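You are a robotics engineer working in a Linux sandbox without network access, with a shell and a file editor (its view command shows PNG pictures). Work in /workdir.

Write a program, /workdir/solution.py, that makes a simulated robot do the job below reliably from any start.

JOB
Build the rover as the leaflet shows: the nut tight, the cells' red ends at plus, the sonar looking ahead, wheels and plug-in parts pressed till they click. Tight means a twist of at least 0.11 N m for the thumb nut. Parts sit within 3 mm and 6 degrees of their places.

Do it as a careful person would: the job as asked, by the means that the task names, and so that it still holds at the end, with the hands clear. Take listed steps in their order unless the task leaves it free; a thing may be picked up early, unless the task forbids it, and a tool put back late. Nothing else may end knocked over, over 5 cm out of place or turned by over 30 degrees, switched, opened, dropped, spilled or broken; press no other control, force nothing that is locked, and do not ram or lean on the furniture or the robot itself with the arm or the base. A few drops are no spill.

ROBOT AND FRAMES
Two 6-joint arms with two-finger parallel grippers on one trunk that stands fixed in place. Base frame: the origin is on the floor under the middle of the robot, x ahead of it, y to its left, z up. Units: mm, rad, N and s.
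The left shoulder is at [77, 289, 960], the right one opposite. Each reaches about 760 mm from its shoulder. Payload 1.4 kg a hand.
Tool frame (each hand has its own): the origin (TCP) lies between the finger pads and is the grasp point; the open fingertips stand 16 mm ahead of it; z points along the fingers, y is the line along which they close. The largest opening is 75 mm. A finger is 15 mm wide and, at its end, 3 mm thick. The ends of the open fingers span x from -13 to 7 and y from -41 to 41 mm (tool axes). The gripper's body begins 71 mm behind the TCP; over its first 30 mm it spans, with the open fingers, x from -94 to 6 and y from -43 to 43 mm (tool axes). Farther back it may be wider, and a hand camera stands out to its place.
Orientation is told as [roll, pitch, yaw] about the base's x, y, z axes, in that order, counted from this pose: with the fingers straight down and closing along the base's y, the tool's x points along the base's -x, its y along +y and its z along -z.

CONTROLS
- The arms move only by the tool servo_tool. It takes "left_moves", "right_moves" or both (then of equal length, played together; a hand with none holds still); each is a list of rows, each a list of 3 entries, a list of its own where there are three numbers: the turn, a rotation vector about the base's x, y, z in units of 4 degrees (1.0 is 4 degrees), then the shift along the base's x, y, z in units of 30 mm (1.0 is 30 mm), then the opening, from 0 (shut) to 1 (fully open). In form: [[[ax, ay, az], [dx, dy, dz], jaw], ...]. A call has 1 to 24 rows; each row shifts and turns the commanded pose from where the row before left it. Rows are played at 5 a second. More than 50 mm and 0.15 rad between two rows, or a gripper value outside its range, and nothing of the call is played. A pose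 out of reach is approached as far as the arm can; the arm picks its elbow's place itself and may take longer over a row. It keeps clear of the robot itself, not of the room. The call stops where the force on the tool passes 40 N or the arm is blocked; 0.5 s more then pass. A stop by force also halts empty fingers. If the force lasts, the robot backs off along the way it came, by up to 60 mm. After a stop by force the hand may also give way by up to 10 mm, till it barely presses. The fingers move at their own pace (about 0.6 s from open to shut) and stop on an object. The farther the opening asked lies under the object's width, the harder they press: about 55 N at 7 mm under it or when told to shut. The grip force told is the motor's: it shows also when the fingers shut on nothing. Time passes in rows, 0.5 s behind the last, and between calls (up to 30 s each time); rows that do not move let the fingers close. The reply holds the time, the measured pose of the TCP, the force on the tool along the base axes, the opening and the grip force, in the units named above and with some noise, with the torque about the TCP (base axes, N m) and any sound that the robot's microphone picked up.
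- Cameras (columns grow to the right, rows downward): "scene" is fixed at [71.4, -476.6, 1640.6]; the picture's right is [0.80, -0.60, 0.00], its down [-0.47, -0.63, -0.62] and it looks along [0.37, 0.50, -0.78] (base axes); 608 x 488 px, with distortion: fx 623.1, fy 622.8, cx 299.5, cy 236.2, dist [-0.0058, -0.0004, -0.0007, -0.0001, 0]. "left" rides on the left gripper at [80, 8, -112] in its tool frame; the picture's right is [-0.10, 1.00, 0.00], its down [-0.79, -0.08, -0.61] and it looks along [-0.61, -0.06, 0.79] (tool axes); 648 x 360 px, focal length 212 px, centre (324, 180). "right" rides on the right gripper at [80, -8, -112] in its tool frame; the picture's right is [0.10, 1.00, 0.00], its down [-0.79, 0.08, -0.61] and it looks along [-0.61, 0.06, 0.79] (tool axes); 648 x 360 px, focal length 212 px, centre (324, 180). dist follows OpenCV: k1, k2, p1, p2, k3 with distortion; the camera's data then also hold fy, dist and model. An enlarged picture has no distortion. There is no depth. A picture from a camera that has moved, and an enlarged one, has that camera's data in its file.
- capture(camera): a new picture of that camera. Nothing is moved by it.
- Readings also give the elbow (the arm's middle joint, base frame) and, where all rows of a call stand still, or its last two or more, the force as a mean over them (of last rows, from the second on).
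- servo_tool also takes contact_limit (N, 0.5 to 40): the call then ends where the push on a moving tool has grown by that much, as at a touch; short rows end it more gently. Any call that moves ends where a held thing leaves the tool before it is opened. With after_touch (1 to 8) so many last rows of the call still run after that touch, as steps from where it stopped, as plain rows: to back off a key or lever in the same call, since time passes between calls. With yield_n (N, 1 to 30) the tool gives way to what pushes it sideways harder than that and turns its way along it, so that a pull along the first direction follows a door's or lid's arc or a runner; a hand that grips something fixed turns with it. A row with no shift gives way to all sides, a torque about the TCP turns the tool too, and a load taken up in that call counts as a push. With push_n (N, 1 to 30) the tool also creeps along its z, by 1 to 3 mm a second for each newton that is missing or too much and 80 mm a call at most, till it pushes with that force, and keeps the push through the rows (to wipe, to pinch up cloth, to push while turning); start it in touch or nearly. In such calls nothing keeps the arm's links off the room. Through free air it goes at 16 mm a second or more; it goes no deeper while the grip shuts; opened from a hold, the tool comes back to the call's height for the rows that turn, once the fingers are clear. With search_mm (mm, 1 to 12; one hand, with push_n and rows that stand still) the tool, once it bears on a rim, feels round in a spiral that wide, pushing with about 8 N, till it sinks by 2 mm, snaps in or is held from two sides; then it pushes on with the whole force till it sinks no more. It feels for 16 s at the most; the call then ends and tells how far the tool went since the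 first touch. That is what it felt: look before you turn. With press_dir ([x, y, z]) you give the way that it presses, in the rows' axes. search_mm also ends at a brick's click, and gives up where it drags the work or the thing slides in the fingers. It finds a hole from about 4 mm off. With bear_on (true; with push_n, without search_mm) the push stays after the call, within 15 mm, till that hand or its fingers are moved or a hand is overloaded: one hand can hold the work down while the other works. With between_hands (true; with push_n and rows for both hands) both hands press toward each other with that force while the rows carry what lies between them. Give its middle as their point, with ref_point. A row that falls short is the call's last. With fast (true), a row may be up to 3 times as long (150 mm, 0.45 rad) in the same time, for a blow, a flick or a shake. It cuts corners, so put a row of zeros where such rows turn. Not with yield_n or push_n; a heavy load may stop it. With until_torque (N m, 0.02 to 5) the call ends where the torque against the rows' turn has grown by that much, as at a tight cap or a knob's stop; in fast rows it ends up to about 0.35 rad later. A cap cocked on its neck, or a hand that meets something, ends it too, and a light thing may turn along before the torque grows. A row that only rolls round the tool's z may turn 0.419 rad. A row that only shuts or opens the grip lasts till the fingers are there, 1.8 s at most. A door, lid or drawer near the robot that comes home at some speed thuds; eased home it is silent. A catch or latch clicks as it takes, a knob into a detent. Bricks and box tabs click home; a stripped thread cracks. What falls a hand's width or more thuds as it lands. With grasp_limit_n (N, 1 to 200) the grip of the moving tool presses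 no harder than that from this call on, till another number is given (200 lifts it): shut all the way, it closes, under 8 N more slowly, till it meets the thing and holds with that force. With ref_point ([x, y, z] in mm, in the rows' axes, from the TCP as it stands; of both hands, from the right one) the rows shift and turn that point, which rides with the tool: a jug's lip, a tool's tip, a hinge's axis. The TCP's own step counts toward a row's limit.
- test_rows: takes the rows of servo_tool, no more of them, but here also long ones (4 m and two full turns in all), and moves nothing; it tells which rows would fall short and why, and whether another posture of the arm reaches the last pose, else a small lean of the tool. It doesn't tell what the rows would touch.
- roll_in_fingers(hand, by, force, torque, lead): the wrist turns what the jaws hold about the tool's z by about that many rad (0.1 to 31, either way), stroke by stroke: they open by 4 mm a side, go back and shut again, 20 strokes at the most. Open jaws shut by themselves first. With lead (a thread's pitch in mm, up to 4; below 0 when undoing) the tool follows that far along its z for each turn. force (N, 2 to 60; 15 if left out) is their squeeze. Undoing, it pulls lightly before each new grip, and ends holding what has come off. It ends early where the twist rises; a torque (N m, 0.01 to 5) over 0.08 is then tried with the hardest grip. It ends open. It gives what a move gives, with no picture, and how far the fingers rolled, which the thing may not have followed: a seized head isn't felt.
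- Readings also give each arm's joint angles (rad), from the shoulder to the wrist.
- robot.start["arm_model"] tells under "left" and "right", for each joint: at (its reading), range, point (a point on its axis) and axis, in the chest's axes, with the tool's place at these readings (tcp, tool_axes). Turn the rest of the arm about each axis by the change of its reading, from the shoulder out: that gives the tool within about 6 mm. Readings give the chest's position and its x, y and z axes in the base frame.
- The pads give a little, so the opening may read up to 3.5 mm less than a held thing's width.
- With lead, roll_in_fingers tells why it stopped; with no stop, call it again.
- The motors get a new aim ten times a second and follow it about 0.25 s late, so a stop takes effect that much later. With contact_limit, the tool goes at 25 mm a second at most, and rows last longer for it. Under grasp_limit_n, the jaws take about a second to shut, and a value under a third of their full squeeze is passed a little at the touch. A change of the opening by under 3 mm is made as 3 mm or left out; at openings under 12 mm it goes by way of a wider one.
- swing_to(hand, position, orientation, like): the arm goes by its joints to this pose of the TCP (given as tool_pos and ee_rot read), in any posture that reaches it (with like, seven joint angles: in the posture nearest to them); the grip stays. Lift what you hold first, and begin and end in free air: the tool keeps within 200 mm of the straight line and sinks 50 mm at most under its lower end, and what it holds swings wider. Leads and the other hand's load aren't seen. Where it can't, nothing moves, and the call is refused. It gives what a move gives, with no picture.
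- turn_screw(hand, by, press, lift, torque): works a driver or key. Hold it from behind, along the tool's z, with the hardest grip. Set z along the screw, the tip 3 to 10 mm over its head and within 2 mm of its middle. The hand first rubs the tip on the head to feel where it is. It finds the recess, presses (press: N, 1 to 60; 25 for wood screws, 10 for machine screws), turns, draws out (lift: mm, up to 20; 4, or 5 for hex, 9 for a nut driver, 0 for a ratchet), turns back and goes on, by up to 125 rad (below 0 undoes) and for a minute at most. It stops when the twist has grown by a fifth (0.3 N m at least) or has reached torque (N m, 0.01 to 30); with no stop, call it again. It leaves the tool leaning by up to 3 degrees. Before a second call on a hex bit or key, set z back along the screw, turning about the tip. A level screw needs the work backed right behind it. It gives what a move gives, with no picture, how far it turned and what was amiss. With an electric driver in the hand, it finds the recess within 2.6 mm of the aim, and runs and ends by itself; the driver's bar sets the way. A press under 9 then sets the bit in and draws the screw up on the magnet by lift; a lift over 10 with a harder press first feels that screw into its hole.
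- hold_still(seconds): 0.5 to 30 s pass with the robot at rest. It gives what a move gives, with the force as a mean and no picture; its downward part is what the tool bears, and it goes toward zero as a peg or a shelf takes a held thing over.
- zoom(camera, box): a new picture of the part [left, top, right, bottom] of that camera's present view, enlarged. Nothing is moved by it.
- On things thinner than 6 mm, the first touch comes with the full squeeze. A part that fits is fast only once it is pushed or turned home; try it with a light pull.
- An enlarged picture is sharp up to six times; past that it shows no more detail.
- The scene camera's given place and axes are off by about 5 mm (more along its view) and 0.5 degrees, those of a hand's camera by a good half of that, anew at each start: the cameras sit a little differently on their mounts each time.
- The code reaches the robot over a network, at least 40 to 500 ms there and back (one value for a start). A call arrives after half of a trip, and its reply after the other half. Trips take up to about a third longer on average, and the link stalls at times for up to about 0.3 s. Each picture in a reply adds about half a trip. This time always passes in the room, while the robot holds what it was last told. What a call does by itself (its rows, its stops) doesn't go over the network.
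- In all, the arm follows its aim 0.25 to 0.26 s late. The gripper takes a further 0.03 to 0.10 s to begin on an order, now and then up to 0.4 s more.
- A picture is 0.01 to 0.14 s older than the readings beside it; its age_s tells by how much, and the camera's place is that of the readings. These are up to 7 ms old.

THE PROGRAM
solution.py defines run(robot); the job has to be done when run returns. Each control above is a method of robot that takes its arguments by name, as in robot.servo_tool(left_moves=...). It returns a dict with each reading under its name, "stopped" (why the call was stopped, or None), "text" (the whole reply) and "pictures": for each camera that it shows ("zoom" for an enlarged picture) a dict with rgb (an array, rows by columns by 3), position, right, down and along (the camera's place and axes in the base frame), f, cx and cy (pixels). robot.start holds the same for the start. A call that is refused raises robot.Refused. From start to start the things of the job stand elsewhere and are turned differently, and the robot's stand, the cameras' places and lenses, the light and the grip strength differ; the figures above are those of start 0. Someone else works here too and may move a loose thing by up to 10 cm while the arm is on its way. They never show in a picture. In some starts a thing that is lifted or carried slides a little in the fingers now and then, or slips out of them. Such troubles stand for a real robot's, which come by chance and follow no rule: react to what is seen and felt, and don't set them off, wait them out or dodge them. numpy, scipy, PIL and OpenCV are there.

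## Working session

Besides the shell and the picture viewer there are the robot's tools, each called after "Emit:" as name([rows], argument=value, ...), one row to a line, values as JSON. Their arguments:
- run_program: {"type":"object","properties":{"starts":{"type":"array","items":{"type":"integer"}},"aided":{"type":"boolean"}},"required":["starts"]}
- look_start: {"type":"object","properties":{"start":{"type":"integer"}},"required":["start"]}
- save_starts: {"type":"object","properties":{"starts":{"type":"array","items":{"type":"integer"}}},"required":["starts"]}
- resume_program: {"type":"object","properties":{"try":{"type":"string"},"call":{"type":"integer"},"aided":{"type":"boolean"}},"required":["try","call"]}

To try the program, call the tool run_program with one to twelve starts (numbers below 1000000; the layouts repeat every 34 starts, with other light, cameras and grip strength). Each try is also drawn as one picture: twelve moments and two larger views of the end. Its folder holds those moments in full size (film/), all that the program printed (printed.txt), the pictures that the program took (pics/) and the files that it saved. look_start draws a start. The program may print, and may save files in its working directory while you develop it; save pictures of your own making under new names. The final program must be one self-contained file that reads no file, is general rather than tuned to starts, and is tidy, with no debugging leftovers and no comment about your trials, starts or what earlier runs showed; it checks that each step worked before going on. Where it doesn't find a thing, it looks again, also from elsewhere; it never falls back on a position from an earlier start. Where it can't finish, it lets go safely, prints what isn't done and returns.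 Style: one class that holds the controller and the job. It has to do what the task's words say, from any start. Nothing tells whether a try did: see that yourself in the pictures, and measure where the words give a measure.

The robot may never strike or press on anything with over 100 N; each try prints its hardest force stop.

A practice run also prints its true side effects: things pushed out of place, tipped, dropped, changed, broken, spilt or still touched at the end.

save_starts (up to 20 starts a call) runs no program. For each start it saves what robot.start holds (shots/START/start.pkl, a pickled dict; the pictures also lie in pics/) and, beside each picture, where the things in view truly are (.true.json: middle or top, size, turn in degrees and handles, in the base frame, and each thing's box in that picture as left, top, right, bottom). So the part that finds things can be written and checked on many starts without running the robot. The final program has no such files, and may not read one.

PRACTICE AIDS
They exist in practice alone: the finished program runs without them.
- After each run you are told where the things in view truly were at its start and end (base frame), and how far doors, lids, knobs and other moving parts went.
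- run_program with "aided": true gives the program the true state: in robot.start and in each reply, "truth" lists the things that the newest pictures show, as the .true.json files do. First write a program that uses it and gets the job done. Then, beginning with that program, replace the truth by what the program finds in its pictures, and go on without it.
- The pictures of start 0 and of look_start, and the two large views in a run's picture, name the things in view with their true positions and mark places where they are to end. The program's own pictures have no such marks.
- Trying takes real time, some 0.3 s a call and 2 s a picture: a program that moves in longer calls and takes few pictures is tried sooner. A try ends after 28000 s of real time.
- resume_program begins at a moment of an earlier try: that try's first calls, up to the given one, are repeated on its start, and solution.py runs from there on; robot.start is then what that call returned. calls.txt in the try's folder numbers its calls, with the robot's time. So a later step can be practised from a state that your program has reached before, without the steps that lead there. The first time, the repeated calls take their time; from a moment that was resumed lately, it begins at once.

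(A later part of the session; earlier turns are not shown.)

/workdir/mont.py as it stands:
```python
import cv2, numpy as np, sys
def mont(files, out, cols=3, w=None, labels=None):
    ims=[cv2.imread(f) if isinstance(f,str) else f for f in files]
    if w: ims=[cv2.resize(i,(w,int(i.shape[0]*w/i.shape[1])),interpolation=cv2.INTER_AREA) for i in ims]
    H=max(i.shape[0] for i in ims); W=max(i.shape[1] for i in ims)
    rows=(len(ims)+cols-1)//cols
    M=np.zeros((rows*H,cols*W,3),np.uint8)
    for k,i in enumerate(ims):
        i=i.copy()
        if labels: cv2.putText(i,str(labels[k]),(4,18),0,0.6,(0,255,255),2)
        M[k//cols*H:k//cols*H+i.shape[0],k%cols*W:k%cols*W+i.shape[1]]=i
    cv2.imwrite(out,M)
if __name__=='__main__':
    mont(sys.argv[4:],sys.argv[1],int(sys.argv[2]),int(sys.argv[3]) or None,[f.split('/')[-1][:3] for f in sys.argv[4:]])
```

Emit:
run_program(starts=[149,150,151,152,153,154,155,156,157,158,159,160])

```text
start 149: the program ran to its end; ended at 1931 s after 1149 calls; force stops 0; side effects: none; picture: runs/083_start149/film.png
truly, at the start (base frame, mm): rover chassis middle [383.0, -10.0, 766.0], turned -90.0 degrees; gear motor middle [365.0, 206.0, 750.0], turned -78.0 degrees; gear motor middle [273.0, -162.0, 750.0], turned -106.0 degrees; motor clamp middle [306.0, 298.0, 746.0], turned -66.0 degrees; rover wheel middle [499.0, 259.0, 768.0], turned 179.0 degrees; round cell middle [456.0, 220.0, 755.0], turned -91.0 degrees; line sensor middle [353.0, -149.0, 747.0], turned -5.0 degrees; rover wheel middle [497.0, 179.0, 768.0], turned 179.0 degrees; round cell middle [416.0, 221.0, 755.0], turned -91.0 degrees; line sensor middle [503.0, -251.0, 747.0], turned -3.0 degrees; thumb nut middle [512.0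, 105.0, 747.0], turned 53.0 degrees; rover controller middle [413.0, 81.0, 748.0], turned -90.0 degrees; radio module middle [215.0, -73.0, 748.0], turned -67.0 degrees; sonar module middle [405.0, -157.0, 750.0], turned 74.0 degrees; tail lamp middle [477.0, -151.0, 748.0], turned 95.0 degrees; small propeller middle [255.0, 595.0, 746.0], turned -86.0 degrees
truly, at the end (base frame, mm): rover chassis middle [374.0, -59.0, 766.0], turned -89.0 degrees; gear motor middle [443.0, -22.0, 762.0], turned -90.0 degrees; gear motor middle [444.0, -94.0, 762.0], turned 38.0 degrees; motor clamp middle [444.0, -58.0, 774.0], turned -89.0 degrees; rover wheel middle [445.0, -118.0, 762.0], turned -179.0 degrees; round cell middle [394.0, -59.0, 761.0], turned -89.0 degrees; line sensor middle [267.0, -25.0, 765.0], turned -179.0 degrees; rover wheel middle [443.0, 2.0, 762.0], turned 1.0 degrees; round cell middle [352.0, -60.0, 762.0], turned -89.0 degrees; line sensor middle [268.0, -99.0, 765.0], turned 1.0 degrees; thumb nut middle [444.0, -58.0, 788.0], turned 70.0 degrees; rover controller middle [308.0, -41.0, 760.0], turned -89.0 degrees; radio module middle [309.0, -92.0, 760.0], turned -89.0 degrees; sonar module middle [264.0, -62.0, 766.0], turned -89.0 degrees; tail lamp middle [485.0, -57.0, 770.0], turned 52.0 degrees; small propeller middle [255.0, 595.0, 746.0], turned -86.0 degrees
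Setback (mount the radio): the radio could not be taken where it lay, and has been slid.
The rover is built.

start 150: the program ran to its end; ended at 2331 s after 1410 calls; force stops 0; side effects: none; picture: runs/083_start150/film.png
truly, at the start (base frame, mm): rover chassis middle [339.0, -85.0, 766.0], turned -100.0 degrees; gear motor middle [251.0, 81.0, 750.0], turned -108.0 degrees; gear motor middle [269.0, -230.0, 750.0], turned -59.0 degrees; motor clamp middle [308.0, 148.0, 746.0], turned 98.0 degrees; rover wheel middle [475.0, 264.0, 768.0], turned -177.0 degrees; round cell middle [435.0, 222.0, 755.0], turned -87.0 degrees; line sensor middle [462.0, 33.0, 747.0], turned 174.0 degrees; rover wheel middle [479.0, 184.0, 768.0], turned -177.0 degrees; round cell middle [395.0, 219.0, 755.0], turned -87.0 degrees; line sensor middle [414.0, 74.0, 747.0], turned -140.0 degrees; thumb nut middle [506.0, -28.0, 747.0], turned 163.0 degrees; rover controller middle [386.0, -197.0, 748.0], turned 6.0 degrees; radio module middle [320.0, -190.0, 748.0], turned -9.0 degrees; sonar module middle [631.0, -325.0, 750.0], turned 89.0 degrees; tail lamp middle [393.0, -295.0, 748.0], turned -36.0 degrees; wheel rest middle [442.0, 222.0, 747.0], turned -87.0 degrees
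truly, at the end (base frame, mm): rover chassis middle [372.0, -136.0, 766.0], turned -92.0 degrees; gear motor middle [442.0, -103.0, 762.0], turned -45.0 degrees; gear motor middle [440.0, -174.0, 762.0], turned -93.0 degrees; motor clamp middle [441.0, -138.0, 774.0], turned 88.0 degrees; rover wheel middle [439.0, -198.0, 762.0], turned 179.0 degrees; round cell middle [391.0, -137.0, 761.0], turned -92.0 degrees; line sensor middle [264.0, -170.0, 765.0], turned 88.0 degrees; rover wheel middle [443.0, -78.0, 762.0], turned -2.0 degrees; round cell middle [349.0, -135.0, 761.0], turned -91.0 degrees; line sensor middle [266.0, -96.0, 765.0], turned 88.0 degrees; thumb nut middle [441.0, -138.0, 788.0], turned -162.0 degrees; rover controller middle [307.0, -114.0, 760.0], turned 88.0 degrees; radio module middle [305.0, -165.0, 760.0], turned -92.0 degrees; sonar module middle [261.0, -133.0, 766.0], turned -91.0 degrees; tail lamp middle [482.0, -139.0, 770.0], turned 44.0 degrees; small propeller middle [307.0, 545.0, 746.0], turned -89.0 degrees
Setback (find the gear motor): a gear motor is nowhere to be seen.
The rover is built.

start 151: the program ran to its end; ended at 2939 s after 1713 calls; force stops 0; side effects: none; picture: runs/083_start151/film.png
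truly, at the start (base frame, mm): rover chassis middle [388.0, 70.0, 766.0], turned -87.0 degrees; gear motor middle [388.0, 178.0, 750.0], turned -85.0 degrees; gear motor middle [266.0, -80.0, 750.0], turned -87.0 degrees; motor clamp middle [226.0, 107.0, 746.0], turned 89.0 degrees; rover wheel middle [481.0, 393.0, 768.0], turned 167.0 degrees; round cell middle [431.0, 363.0, 755.0], turned -103.0 degrees; line sensor middle [458.0, -145.0, 747.0], turned -11.0 degrees; rover wheel middle [463.0, 315.0, 768.0], turned 167.0 degrees; round cell middle [392.0, 372.0, 755.0], turned -103.0 degrees; line sensor middle [335.0, -159.0, 747.0], turned -159.0 degrees; thumb nut middle [400.0, 238.0, 747.0], turned -129.0 degrees; rover controller middle [218.0, 21.0, 748.0], turned 59.0 degrees; radio module middle [518.0, -220.0, 748.0], turned -120.0 degrees; sonar module middle [404.0, -86.0, 750.0], turned 88.0 degrees; tail lamp middle [268.0, -164.0, 748.0], turned -161.0 degrees; leaflet middle [642.0, 93.0, 873.0], turned -90.0 degrees
truly, at the end (base frame, mm): rover chassis middle [382.0, 135.0, 766.0], turned -88.0 degrees; gear motor middle [451.0, 172.0, 762.0], turned -10.0 degrees; gear motor middle [452.0, 102.0, 762.0], turned -89.0 degrees; motor clamp middle [451.0, 137.0, 774.0], turned 92.0 degrees; rover wheel middle [453.0, 77.0, 762.0], turned -178.0 degrees; round cell middle [402.0, 136.0, 761.0], turned -89.0 degrees; line sensor middle [275.0, 169.0, 765.0], turned 2.0 degrees; rover wheel middle [450.0, 197.0, 762.0], turned -178.0 degrees; round cell middle [360.0, 135.0, 762.0], turned -88.0 degrees; line sensor middle [277.0, 95.0, 765.0], turned -178.0 degrees; thumb nut middle [452.0, 137.0, 788.0], turned -143.0 degrees; rover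 controller middle [316.0, 153.0, 760.0], turned -88.0 degrees; radio module middle [318.0, 102.0, 760.0], turned -89.0 degrees; sonar module middle [272.0, 132.0, 766.0], turned -89.0 degrees; tail lamp middle [493.0, 138.0, 770.0], turned -60.0 degrees; wheel rest middle [438.0, 361.0, 747.0], turned -103.0 degrees
Setback (find the motor clamp): a controller is nowhere to be seen.
Setback (find the controller): a controller is nowhere to be seen.
Setback (mount the motor clamp): the motor clamp could not be taken where it lay, and has been slid.
Setback (mount the wheel): the wheel does not go on.
Setback (press the wheels home): the wheel is not in its seat.
The rover is built.

start 152: the program ran to its end; ended at 2223 s after 1202 calls; force stops 0; side effects: none; picture: runs/083_start152/film.png
truly, at the start (base frame, mm): rover chassis middle [364.0, -132.0, 766.0], turned -80.0 degrees; gear motor middle [237.0, -1.0, 750.0], turned -93.0 degrees; gear motor middle [362.0, -313.0, 750.0], turned -87.0 degrees; motor clamp middle [286.0, 83.0, 746.0], turned 98.0 degrees; rover wheel middle [481.0, 173.0, 768.0], turned 167.0 degrees; round cell middle [431.0, 143.0, 755.0], turned -103.0 degrees; line sensor middle [425.0, -234.0, 747.0], turned -99.0 degrees; rover wheel middle [463.0, 95.0, 768.0], turned 167.0 degrees; round cell middle [392.0, 152.0, 755.0], turned -103.0 degrees; line sensor middle [325.0, -371.0, 747.0], turned -3.0 degrees; thumb nut middle [492.0, -12.0, 747.0], turned 155.0 degrees; rover controller middle [395.0, 9.0, 748.0], turned -58.0 degrees; radio module middle [376.0, -395.0, 748.0], turned 128.0 degrees; sonar module middle [277.0, -327.0, 750.0], turned 4.0 degrees; tail lamp middle [518.0, -449.0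, 748.0], turned -78.0 degrees; small propeller middle [307.0, 495.0, 746.0], turned -89.0 degrees
truly, at the end (base frame, mm): rover chassis middle [358.0, -137.0, 766.0], turned -90.0 degrees; gear motor middle [427.0, -101.0, 762.0], turned -75.0 degrees; gear motor middle [427.0, -172.0, 762.0], turned -90.0 degrees; motor clamp middle [427.0, -137.0, 774.0], turned 90.0 degrees; rover wheel middle [427.0, -77.0, 762.0], turned 0.0 degrees; round cell middle [377.0, -136.0, 761.0], turned -90.0 degrees; line sensor middle [251.0, -174.0, 765.0], turned 90.0 degrees; rover wheel middle [427.0, -197.0, 762.0], turned -180.0 degrees; round cell middle [335.0, -137.0, 761.0], turned -89.0 degrees; line sensor middle [251.0, -100.0, 765.0], turned -90.0 degrees; thumb nut middle [427.0, -136.0, 788.0], turned -142.0 degrees; rover controller middle [292.0, -117.0, 760.0], turned -90.0 degrees; radio module middle [292.0, -168.0, 760.0], turned -90.0 degrees; sonar module middle [247.0, -137.0, 766.0], turned -90.0 degrees; tail lamp middle [468.0, -136.0, 770.0], turned 175.0 degrees; small propeller middle [255.0, 495.0, 746.0], turned -86.0 degrees
The rover is built.

start 153: the program ran to its end; ended at 2365 s after 1254 calls; force stops 0; side effects: none; picture: runs/083_start153/film.png
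truly, at the start (base frame, mm): rover chassis middle [389.0, -5.0, 766.0], turned -94.0 degrees; gear motor middle [238.0, 166.0, 750.0], turned -107.0 degrees; gear motor middle [317.0, -109.0, 750.0], turned -52.0 degrees; motor clamp middle [360.0, 105.0, 746.0], turned 113.0 degrees; rover wheel middle [437.0, 274.0, 768.0], turned 173.0 degrees; round cell middle [390.0, 240.0, 755.0], turned -97.0 degrees; line sensor middle [369.0, -162.0, 747.0], turned 102.0 degrees; rover wheel middle [427.0, 195.0, 768.0], turned 173.0 degrees; round cell middle [350.0, 245.0, 755.0], turned -97.0 degrees; line sensor middle [365.0, -216.0, 747.0], turned -61.0 degrees; thumb nut middle [503.0, 136.0, 747.0], turned 68.0 degrees; rover controller middle [224.0, 16.0, 748.0], turned -170.0 degrees; radio module middle [337.0, -278.0, 748.0], turned -31.0 degrees; sonar module middle [309.0, -202.0, 750.0], turned 49.0 degrees; tail lamp middle [505.0, -323.0, 748.0], turned -2.0 degrees; small propeller middle [307.0, 595.0, 746.0], turned -89.0 degrees
truly, at the end (base frame, mm): rover chassis middle [372.0, -76.0, 766.0], turned -88.0 degrees; gear motor middle [440.0, -38.0, 762.0], turned -88.0 degrees; gear motor middle [442.0, -110.0, 762.0], turned -88.0 degrees; motor clamp middle [441.0, -74.0, 774.0], turned 92.0 degrees; rover wheel middle [443.0, -134.0, 762.0], turned -178.0 degrees; round cell middle [391.0, -75.0, 762.0], turned -88.0 degrees; line sensor middle [264.0, -42.0, 765.0], turned 1.0 degrees; rover wheel middle [439.0, -14.0, 762.0], turned 2.0 degrees; round cell middle [349.0, -76.0, 761.0], turned -88.0 degrees; line sensor middle [266.0, -116.0, 765.0], turned 1.0 degrees; thumb nut middle [441.0, -74.0, 788.0], turned 100.0 degrees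; rover controller middle [306.0, -58.0, 760.0], turned -88.0 degrees; radio module middle [307.0, -109.0, 760.0], turned 92.0 degrees; sonar module middle [261.0, -79.0, 766.0], turned -88.0 degrees; tail lamp middle [482.0, -72.0, 770.0], turned -13.0 degrees; small propeller middle [255.0, 595.0, 746.0], turned -86.0 degrees
Setback (mount the sonar): the sonar is not where it was.
The rover is built.

start 154: the program ran to its end; ended at 1867 s after 1147 calls; force stops 0; side effects: none; picture: runs/083_start154/film.png
truly, at the start (base frame, mm): rover chassis middle [343.0, -136.0, 766.0], turned -83.0 degrees; gear motor middle [242.0, 41.0, 750.0], turned -86.0 degrees; gear motor middle [419.0, -314.0, 750.0], turned -125.0 degrees; motor clamp middle [379.0, 298.0, 746.0], turned -160.0 degrees; rover wheel middle [485.0, 143.0, 768.0], turned 172.0 degrees; round cell middle [438.0, 109.0, 755.0], turned -98.0 degrees; line sensor middle [358.0, -38.0, 747.0], turned 131.0 degrees; rover wheel middle [474.0, 63.0, 768.0], turned 172.0 degrees; round cell middle [399.0, 115.0, 755.0], turned -98.0 degrees; line sensor middle [519.0, -360.0, 747.0], turned -119.0 degrees; thumb nut middle [514.0, -81.0, 747.0], turned -61.0 degrees; rover controller middle [353.0, -400.0, 748.0], turned -63.0 degrees; radio module middle [233.0, -445.0, 748.0], turned -146.0 degrees; sonar module middle [464.0, -484.0, 750.0], turned 35.0 degrees; tail lamp middle [312.0, -231.0, 748.0], turned -164.0 degrees; small propeller middle [307.0, 495.0, 746.0], turned -89.0 degrees
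truly, at the end (base frame, mm): rover chassis middle [357.0, -126.0, 766.0], turned -89.0 degrees; gear motor middle [426.0, -89.0, 762.0], turned -80.0 degrees; gear motor middle [426.0, -160.0, 762.0], turned -89.0 degrees; motor clamp middle [426.0, -125.0, 774.0], turned 91.0 degrees; rover wheel middle [427.0, -184.0, 762.0], turned -179.0 degrees; round cell middle [376.0, -125.0, 761.0], turned -89.0 degrees; line sensor middle [251.0, -164.0, 765.0], turned 1.0 degrees; rover wheel middle [426.0, -65.0, 762.0], turned 1.0 degrees; round cell middle [334.0, -126.0, 761.0], turned -89.0 degrees; line sensor middle [250.0, -90.0, 765.0], turned -89.0 degrees; thumb nut middle [426.0, -125.0, 788.0], turned -155.0 degrees; rover controller middle [291.0, -106.0, 760.0], turned 91.0 degrees; radio module middle [292.0, -157.0, 760.0], turned -89.0 degrees; sonar module middle [246.0, -127.0, 766.0], turned -89.0 degrees; tail lamp middle [467.0, -124.0, 770.0], turned -74.0 degrees; small propeller middle [255.0, 495.0, 746.0], turned -86.0 degrees
Setback (mount the controller): the controller is not where it was.
The rover is built.

start 155: the program ran to its end; ended at 2471 s after 1423 calls; force stops 0; side effects: none; picture: runs/083_start155/film.png
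truly, at the start (base frame, mm): rover chassis middle [388.0, 87.0, 766.0], turned -90.0 degrees; gear motor middle [273.0, 291.0, 750.0], turned -115.0 degrees; gear motor middle [231.0, 32.0, 750.0], turned -77.0 degrees; motor clamp middle [285.0, 421.0, 746.0], turned -3.0 degrees; rover wheel middle [484.0, 386.0, 768.0], turned 178.0 degrees; round cell middle [440.0, 348.0, 755.0], turned -92.0 degrees; line sensor middle [304.0, 205.0, 747.0], turned -54.0 degrees; rover wheel middle [481.0, 306.0, 768.0], turned 178.0 degrees; round cell middle [400.0, 349.0, 755.0], turned -92.0 degrees; line sensor middle [315.0, -267.0, 747.0], turned 58.0 degrees; thumb nut middle [463.0, 215.0, 747.0], turned 23.0 degrees; rover controller middle [582.0, -172.0, 748.0], turned -127.0 degrees; radio module middle [334.0, -1.0, 748.0], turned 174.0 degrees; sonar module middle [414.0, -3.0, 750.0], turned -98.0 degrees; tail lamp middle [281.0, -34.0, 748.0], turned -70.0 degrees; wheel rest middle [447.0, 348.0, 747.0], turned -92.0 degrees
truly, at the end (base frame, mm): rover chassis middle [357.0, 136.0, 766.0], turned -92.0 degrees; gear motor middle [425.0, 98.0, 762.0], turned 79.0 degrees; gear motor middle [428.0, 169.0, 762.0], turned 88.0 degrees; motor clamp middle [426.0, 133.0, 774.0], turned -92.0 degrees; rover wheel middle [425.0, 74.0, 762.0], turned 178.0 degrees; round cell middle [377.0, 135.0, 761.0], turned -92.0 degrees; line sensor middle [250.0, 102.0, 765.0], turned -92.0 degrees; rover wheel middle [429.0, 193.0, 762.0], turned -2.0 degrees; round cell middle [335.0, 137.0, 761.0], turned -92.0 degrees; line sensor middle [252.0, 176.0, 765.0], turned -2.0 degrees; thumb nut middle [427.0, 134.0, 788.0], turned -23.0 degrees; rover controller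 middle [292.0, 158.0, 760.0], turned 88.0 degrees; radio module middle [291.0, 107.0, 760.0], turned 88.0 degrees; sonar module middle [247.0, 139.0, 766.0], turned -92.0 degrees; tail lamp middle [468.0, 132.0, 770.0], turned -2.0 degrees; small propeller middle [255.0, 695.0, 746.0], turned -86.0 degrees
Setback (mount the wheel): the wheel does not go on.
Setback (mount the line sensor): the line sensor is not where it was.
The rover is built.

start 156: the program ran to its end; ended at 2488 s after 1411 calls; force stops 0; side effects: none; picture: runs/083_start156/film.png
truly, at the start (base frame, mm): rover chassis middle [495.0, 9.0, 766.0], turned -96.0 degrees; gear motor middle [406.0, 124.0, 750.0], turned -112.0 degrees; gear motor middle [487.0, -147.0, 750.0], turned -98.0 degrees; motor clamp middle [394.0, 296.0, 746.0], turned 133.0 degrees; rover wheel middle [583.0, 283.0, 768.0], turned -177.0 degrees; round cell middle [543.0, 241.0, 755.0], turned -87.0 degrees; line sensor middle [559.0, -360.0, 747.0], turned 139.0 degrees; rover wheel middle [587.0, 203.0, 768.0], turned -177.0 degrees; round cell middle [503.0, 239.0, 755.0], turned -87.0 degrees; line sensor middle [537.0, -165.0, 747.0], turned -144.0 degrees; thumb nut middle [567.0, 132.0, 747.0], turned -84.0 degrees; rover controller middle [388.0, -126.0, 748.0], turned 162.0 degrees; radio module middle [444.0, -109.0, 748.0], turned -166.0 degrees; sonar module middle [396.0, -205.0, 750.0], turned -24.0 degrees; tail lamp middle [410.0, -287.0, 748.0], turned 136.0 degrees; small propeller middle [355.0, 595.0, 746.0], turned -86.0 degrees
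truly, at the end (base frame, mm): rover chassis middle [412.0, -166.0, 766.0], turned -87.0 degrees; gear motor middle [479.0, -127.0, 762.0], turned -86.0 degrees; gear motor middle [483.0, -198.0, 762.0], turned 165.0 degrees; motor clamp middle [481.0, -163.0, 774.0], turned -86.0 degrees; rover wheel middle [485.0, -222.0, 762.0], turned -177.0 degrees; round cell middle [431.0, -165.0, 761.0], turned -86.0 degrees; line sensor middle [308.0, -210.0, 765.0], turned 3.0 degrees; rover wheel middle [477.0, -103.0, 762.0], turned 4.0 degrees; round cell middle [390.0, -168.0, 761.0], turned -87.0 degrees; line sensor middle [304.0, -136.0, 765.0], turned 3.0 degrees; thumb nut middle [481.0, -162.0, 788.0], turned 178.0 degrees; rover controller middle [345.0, -150.0, 760.0], turned 93.0 degrees; radio module middle [348.0, -201.0, 760.0], turned 93.0 degrees; sonar module middle [302.0, -173.0, 766.0], turned -87.0 degrees; tail lamp middle [522.0, -160.0, 770.0], turned -89.0 degrees; small propeller middle [355.0, 595.0, 746.0], turned -86.0 degrees
The rover is built.

start 157: the program ran to its end; ended at 2099 s after 1254 calls; force stops 0; side effects: none; picture: runs/083_start157/film.png
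truly, at the start (base frame, mm): rover chassis middle [459.0, -4.0, 766.0], turned -111.0 degrees; gear motor middle [363.0, 150.0, 750.0], turned -113.0 degrees; gear motor middle [443.0, -205.0, 750.0], turned -88.0 degrees; motor clamp middle [388.0, 274.0, 746.0], turned -68.0 degrees; rover wheel middle [582.0, 292.0, 768.0], turned -170.0 degrees; round cell middle [547.0, 245.0, 755.0], turned -80.0 degrees; line sensor middle [503.0, -141.0, 747.0], turned 143.0 degrees; rover wheel middle [595.0, 213.0, 768.0], turned -170.0 degrees; round cell middle [508.0, 239.0, 755.0], turned -80.0 degrees; line sensor middle [695.0, -335.0, 747.0], turned -29.0 degrees; thumb nut middle [576.0, 129.0, 747.0], turned -177.0 degrees; rover controller middle [382.0, -141.0, 748.0], turned -142.0 degrees; radio module middle [474.0, -358.0, 748.0], turned 83.0 degrees; sonar module middle [362.0, -267.0, 750.0], turned -49.0 degrees; tail lamp middle [445.0, -307.0, 748.0], turned -52.0 degrees; small propeller middle [355.0, 595.0, 746.0], turned -86.0 degrees
truly, at the end (base frame, mm): rover chassis middle [410.0, -142.0, 766.0], turned -91.0 degrees; gear motor middle [480.0, -107.0, 762.0], turned -73.0 degrees; gear motor middle [479.0, -179.0, 762.0], turned -92.0 degrees; motor clamp middle [479.0, -143.0, 774.0], turned 89.0 degrees; rover wheel middle [479.0, -203.0, 762.0], turned 180.0 degrees; round cell middle [430.0, -142.0, 761.0], turned -90.0 degrees; line sensor middle [304.0, -104.0, 765.0], turned 89.0 degrees; rover wheel middle [480.0, -83.0, 762.0], turned -1.0 degrees; round cell middle [388.0, -142.0, 761.0], turned -90.0 degrees; line sensor middle [303.0, -178.0, 765.0], turned -1.0 degrees; thumb nut middle [480.0, -142.0, 788.0], turned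 59.0 degrees; rover controller middle [345.0, -121.0, 760.0], turned -91.0 degrees; radio module middle [344.0, -172.0, 760.0], turned 89.0 degrees; sonar module middle [300.0, -141.0, 766.0], turned -91.0 degrees; tail lamp middle [521.0, -143.0, 770.0], turned 23.0 degrees; small propeller middle [355.0, 595.0, 746.0], turned -86.0 degrees
Setback (bring the chassis within reach): the gear motor is not where it was.
The rover is built.

start 158: the program ran to its end; ended at 2190 s after 1324 calls; force stops 0; side effects: none; picture: runs/083_start158/film.png
truly, at the start (base frame, mm): rover chassis middle [392.0, -53.0, 766.0], turned -91.0 degrees; gear motor middle [340.0, 52.0, 750.0], turned -100.0 degrees; gear motor middle [326.0, -165.0, 750.0], turned -108.0 degrees; motor clamp middle [324.0, 246.0, 746.0], turned 63.0 degrees; rover wheel middle [473.0, 241.0, 768.0], turned -167.0 degrees; round cell middle [442.0, 193.0, 755.0], turned -77.0 degrees; line sensor middle [468.0, -286.0, 747.0], turned 141.0 degrees; rover wheel middle [491.0, 163.0, 768.0], turned -167.0 degrees; round cell middle [403.0, 184.0, 755.0], turned -77.0 degrees; line sensor middle [273.0, -185.0, 747.0], turned 165.0 degrees; thumb nut middle [557.0, 7.0, 747.0], turned -156.0 degrees; rover controller middle [421.0, -142.0, 748.0], turned -173.0 degrees; radio module middle [598.0, -263.0, 748.0], turned -164.0 degrees; sonar module middle [515.0, -177.0, 750.0], turned -133.0 degrees; tail lamp middle [333.0, -324.0, 748.0], turned -99.0 degrees; wheel rest middle [448.0, 194.0, 747.0], turned -77.0 degrees
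truly, at the end (base frame, mm): rover chassis middle [376.0, -69.0, 766.0], turned -87.0 degrees; gear motor middle [444.0, -31.0, 762.0], turned -85.0 degrees; gear motor middle [447.0, -102.0, 762.0], turned 170.0 degrees; motor clamp middle [445.0, -67.0, 774.0], turned -87.0 degrees; round cell middle [396.0, -69.0, 761.0], turned -87.0 degrees; line sensor middle [268.0, -37.0, 765.0], turned 93.0 degrees; rover wheel middle [448.0, -126.0, 762.0], turned -177.0 degrees; round cell middle [354.0, -70.0, 762.0], turned -87.0 degrees; line sensor middle [271.0, -111.0, 765.0], turned 2.0 degrees; thumb nut middle [446.0, -66.0, 788.0], turned -151.0 degrees; rover controller middle [310.0, -52.0, 760.0], turned -88.0 degrees; radio module middle [312.0, -103.0, 760.0], turned -88.0 degrees; sonar module middle [266.0, -74.0, 766.0], turned -87.0 degrees; tail lamp middle [487.0, -65.0, 770.0], turned 135.0 degrees; small propeller middle [305.0, 545.0, 746.0], turned -86.0 degrees; small propeller middle [357.0, 545.0, 746.0], turned -89.0 degrees
Setback (press the wheels home): stopped in row 8 (left hand): the arm was blocked (arm near the other arm); the commanded pose is now the measured one.
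The rover is built.

start 159: the program ran to its end; ended at 3148 s after 1483 calls; force stops 0; side effects: none; picture: runs/083_start159/film.png
truly, at the start (base frame, mm): rover chassis middle [470.0, 80.0, 766.0], turned -98.0 degrees; gear motor middle [374.0, 208.0, 750.0], turned -91.0 degrees; gear motor middle [440.0, -99.0, 750.0], turned -61.0 degrees; motor clamp middle [358.0, 318.0, 746.0], turned 56.0 degrees; rover wheel middle [558.0, 327.0, 768.0], turned 158.0 degrees; round cell middle [504.0, 306.0, 755.0], turned -112.0 degrees; line sensor middle [630.0, 126.0, 747.0], turned -79.0 degrees; rover wheel middle [527.0, 253.0, 768.0], turned 158.0 degrees; round cell middle [467.0, 321.0, 755.0], turned -112.0 degrees; line sensor middle [458.0, -224.0, 747.0], turned -9.0 degrees; thumb nut middle [609.0, 177.0, 747.0], turned -121.0 degrees; rover controller middle [504.0, -133.0, 748.0], turned 10.0 degrees; radio module middle [554.0, -25.0, 748.0], turned -27.0 degrees; sonar module middle [406.0, -176.0, 750.0], turned -53.0 degrees; tail lamp middle [621.0, -174.0, 748.0], turned 81.0 degrees; small propeller middle [355.0, 645.0, 746.0], turned -86.0 degrees
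truly, at the end (base frame, mm): rover chassis middle [412.0, -169.0, 766.0], turned -89.0 degrees; gear motor middle [481.0, -133.0, 762.0], turned -100.0 degrees; gear motor middle [482.0, -204.0, 762.0], turned -89.0 degrees; motor clamp middle [481.0, -169.0, 774.0], turned 91.0 degrees; rover wheel middle [481.0, -109.0, 762.0], turned 1.0 degrees; round cell middle [431.0, -169.0, 761.0], turned -89.0 degrees; line sensor middle [306.0, -208.0, 765.0], turned -89.0 degrees; rover wheel middle [482.0, -228.0, 762.0], turned -179.0 degrees; round cell middle [389.0, -169.0, 761.0], turned -89.0 degrees; line sensor middle [305.0, -134.0, 765.0], turned 90.0 degrees; thumb nut middle [481.0, -168.0, 788.0], turned 141.0 degrees; rover controller middle [346.0, -150.0, 760.0], turned 91.0 degrees; radio module middle [347.0, -201.0, 760.0], turned -89.0 degrees; sonar module middle [301.0, -171.0, 766.0], turned -89.0 degrees; tail lamp middle [522.0, -168.0, 770.0], turned 64.0 degrees; small propeller middle [355.0, 645.0, 746.0], turned -86.0 degrees
Setback (mount the line sensor): the line sensor is not where it was.
The rover is built.

start 160: the program ran to its end; ended at 1585 s after 857 calls; force stops 0; side effects: none; picture: runs/083_start160/film.png
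truly, at the start (base frame, mm): rover chassis middle [447.0, 131.0, 766.0], turned -98.0 degrees; gear motor middle [362.0, 288.0, 750.0], turned -71.0 degrees; gear motor middle [365.0, -103.0, 750.0], turned -85.0 degrees; motor clamp middle [363.0, 387.0, 746.0], turned -128.0 degrees; rover wheel middle [596.0, 381.0, 768.0], turned -178.0 degrees; round cell middle [555.0, 340.0, 755.0], turned -88.0 degrees; line sensor middle [420.0, -101.0, 747.0], turned 76.0 degrees; rover wheel middle [598.0, 301.0, 768.0], turned -178.0 degrees; round cell middle [515.0, 339.0, 755.0], turned -88.0 degrees; line sensor middle [381.0, -1.0, 747.0], turned 83.0 degrees; thumb nut middle [554.0, 231.0, 747.0], turned 64.0 degrees; rover controller middle [537.0, -90.0, 748.0], turned -48.0 degrees; radio module middle [427.0, 12.0, 748.0], turned -162.0 degrees; sonar module middle [482.0, -13.0, 750.0], turned -130.0 degrees; tail lamp middle [335.0, -239.0, 748.0], turned -66.0 degrees; wheel rest middle [562.0, 340.0, 747.0], turned -88.0 degrees
truly, at the end (base frame, mm): rover chassis middle [423.0, 160.0, 766.0], turned -76.0 degrees; gear motor middle [499.0, 142.0, 762.0], turned 104.0 degrees; gear motor middle [482.0, 211.0, 762.0], turned 97.0 degrees; motor clamp middle [490.0, 176.0, 774.0], turned 104.0 degrees; rover wheel middle [476.0, 234.0, 762.0], turned 14.0 degrees; round cell middle [557.0, 340.0, 755.0], turned -88.0 degrees; line sensor middle [420.0, -101.0, 747.0], turned 76.0 degrees; rover wheel middle [505.0, 118.0, 762.0], turned -166.0 degrees; round cell middle [516.0, 327.0, 755.0], turned -88.0 degrees; line sensor middle [381.0, -1.0, 747.0], turned 83.0 degrees; thumb nut middle [491.0, 176.0, 788.0], turned 136.0 degrees; rover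 controller middle [537.0, -90.0, 748.0], turned -48.0 degrees; radio module middle [427.0, 12.0, 748.0], turned -162.0 degrees; sonar module middle [482.0, -13.0, 750.0], turned -130.0 degrees; tail lamp middle [335.0, -239.0, 748.0], turned -66.0 degrees; small propeller middle [355.0, 695.0, 746.0], turned -86.0 degrees
Setback (mount the cell): the cell was missed by the fingers.
Setback (mount the cell): the cell was missed by the fingers.
Setback (mount the cell): the cell was missed by the fingers.
Setback (mount the cell): the cell was missed by the fingers.
Setback (mount the cell): the cell was missed by the fingers.
Setback (mount the cell): the cell was missed by the fingers.
Setback (mount the cell): the cell was missed by the fingers.
Not done: mount the cell, and what follows that in the leaflet.
```

```bash
cd /workdir; R=runs/083_start160; grep -c . $R/calls.txt; tail -150 $R/calls.txt | awk '{printf "%s:%s:%s ", $1,$2,substr($4,1,2)}' | cut -c1-1800; echo; ls $R/pics/*.png | sed 's/.*\///' | sort -n | tail -48 | tr '\n' ' '
```

```text
857
708:1327.1:se 709:1329.2:se 710:1331.2:se 711:1332.3:sw 712:1335.5:se 713:1335.7:zo 714:1337.1:sw 715:1340.9:se 716:1341.2:zo 717:1341.6:zo 718:1343.0:zo 719:1344.4:sw 720:1347.2:se 721:1347.4:zo 722:1350.2:se 723:1352.0:se 724:1353.9:se 725:1354.2:zo 726:1357.6:se 727:1359.8:se 728:1361.4:se 729:1363.4:se 730:1365.6:se 731:1367.5:se 732:1368.6:sw 733:1372.0:se 734:1372.3:zo 735:1373.7:sw 736:1377.4:se 737:1377.7:zo 738:1378.2:zo 739:1379.5:zo 740:1381.0:sw 741:1384.2:se 742:1384.5:zo 743:1386.6:se 744:1386.9:zo 745:1389.0:se 746:1391.2:se 747:1393.7:se 748:1395.9:se 749:1397.5:se 750:1399.5:se 751:1399.8:zo 752:1401.3:sw 753:1405.1:se 754:1405.4:zo 755:1407.4:se 756:1409.3:se 757:1411.1:se 758:1411.4:zo 759:1415.3:se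 760:1417.3:se 761:1419.3:se 762:1421.5:se 763:1423.5:se 764:1424.5:sw 765:1428.1:se 766:1428.4:zo 767:1429.8:sw 768:1433.0:se 769:1433.2:zo 770:1433.7:zo 771:1434.9:zo 772:1436.4:sw 773:1440.6:se 774:1440.9:zo 775:1442.7:se 776:1444.5:se 777:1446.5:se 778:1446.8:zo 779:1450.4:se 780:1452.0:se 781:1454.0:se 782:1456.2:se 783:1458.2:se 784:1459.2:sw 785:1463.4:se 786:1463.7:zo 787:1465.0:sw 788:1468.4:se 789:1468.7:zo 790:1469.2:zo 791:1470.8:zo 792:1472.2:sw 793:1475.0:se 794:1475.2:zo 795:1477.4:se 796:1479.2:se 797:1479.5:zo 798:1483.1:se 799:1484.7:se 800:1486.7:se 801:1488.9:se 802:1490.9:se 803:1492.0:sw 804:1495.5:se 805:1495.8:zo 806:1497.2:sw 807:1500.6:se 808:1500.9:zo 809:1501.3:zo 810:1502.8:zo 811:1504.1:sw 812:1507.3:se 813:1507.5:zo 814:1509.3:se 815:1511.3:se 816:1513.1:se 817:1515.1:se 818:1515.3:zo 819:1518.4:se 820:1520.0:se 821:1521.9:se 822:1524.2:se 823:1526.2:se 824:1527.2:sw 825:1530.4:se 826:1530.7:zo 827:1532.1:sw 828:1535.4:se 829:1535.7:zo 830:1536.2:zo 831:1537.4:zo 832:1538.8:sw 833:1542.2:se 834:1542.4:zo 835:1544.9:se 836:1546

731_zoom.png 755_zoom.png 759_zoom.png 763_zoom.png 766_zoom.png 775_zoom.png 778_zoom.png 779_zoom.png 780_zoom.png 783_zoom.png 787_zoom.png 796_zoom.png 800_zoom.png 801_zoom.png 802_zoom.png 805_zoom.png 807_zoom.png 814_zoom.png 817_zoom.png 821_zoom.png 829_zoom.png 832_zoom.png 833_zoom.png 834_zoom.png 837_zoom.png 842_zoom.png 850_zoom.png 853_zoom.png 854_zoom.png 855_zoom.png 858_zoom.png 861_zoom.png 869_zoom.png 872_zoom.png 873_zoom.png 874_zoom.png 877_zoom.png 882_zoom.png 891_zoom.png 894_zoom.png 895_zoom.png 896_zoom.png 899_zoom.png 903_zoom.png 912_zoom.png 915_zoom.png 916_zoom.png 917_zoom.png 
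```

```bash
cd /workdir; grep -n -A9 "^CELL = " lib.py; sed -n '/^def holds(/,/^$/p' lib.py; sed -n '/    def settle(/,/^$/p' lib.py
```

```text
229:CELL = part_kind(
230-    "cell",
231-    [(lathe([(8.9, -32.5), (8.9, 19.6)], axis=0), "green"), (lathe([(8.9, 19.6), (8.9, 31.5)], axis=0), "red"),
232-     (lathe([(4, 31.5), (4, 32.5)], axis=0, sides=16), "steel")],
233-    (65, 18, 18), "green", [frame((0, y, 21)) for y in CELL_ROWS], spins(X, 24), (Z, X, -X), depth=5,
234-    round_about=0, travel=14, push=16)
235-CONTROLLER = part_kind(
236-    "controller", [(block((44, 28, 16), bevel=1.8), "blue")],
237-    (44, 28, 16), "blue", [frame((-20, MIDDLE, 20))], spins(Z, 2), (Z, Y, X, -Z), rim=5, grips=(0, 1), push=26)
238-RADIO = part_kind(
def holds(kind, first_up, second_up, seated, seating):
    """Tool poses in a part's frame, with the width held, that suit it with the one and with the other side up.

    def settle(self, arm, goal, mm=1.5, along=2.0):
        """Come down to a tool pose by the arm's own readings."""
        if apart(self.tool(arm), goal)[0] > 7:
            self.glide(arm, shifted(goal, 2 * Z), 10)
        self.trim(arm, lambda: gap(goal @ frame(TIP), self.tool(arm) @ frame(TIP)), TIP, [Z], mm, along, 5)
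```

```bash
cd /workdir; P=runs/083_start160/pics; python3 mont.py tmp/m.png 4 400 $P/755_zoom.png $P/759_zoom.png $P/763_zoom.png $P/766_zoom.png $P/775_zoom.png $P/780_zoom.png $P/783_zoom.png $P/787_zoom.png $P/817_zoom.png $P/821_zoom.png $P/858_zoom.png $P/861_zoom.png $P/877_zoom.png $P/882_zoom.png $P/899_zoom.png $P/903_zoom.png
```

```text
(no output)
```

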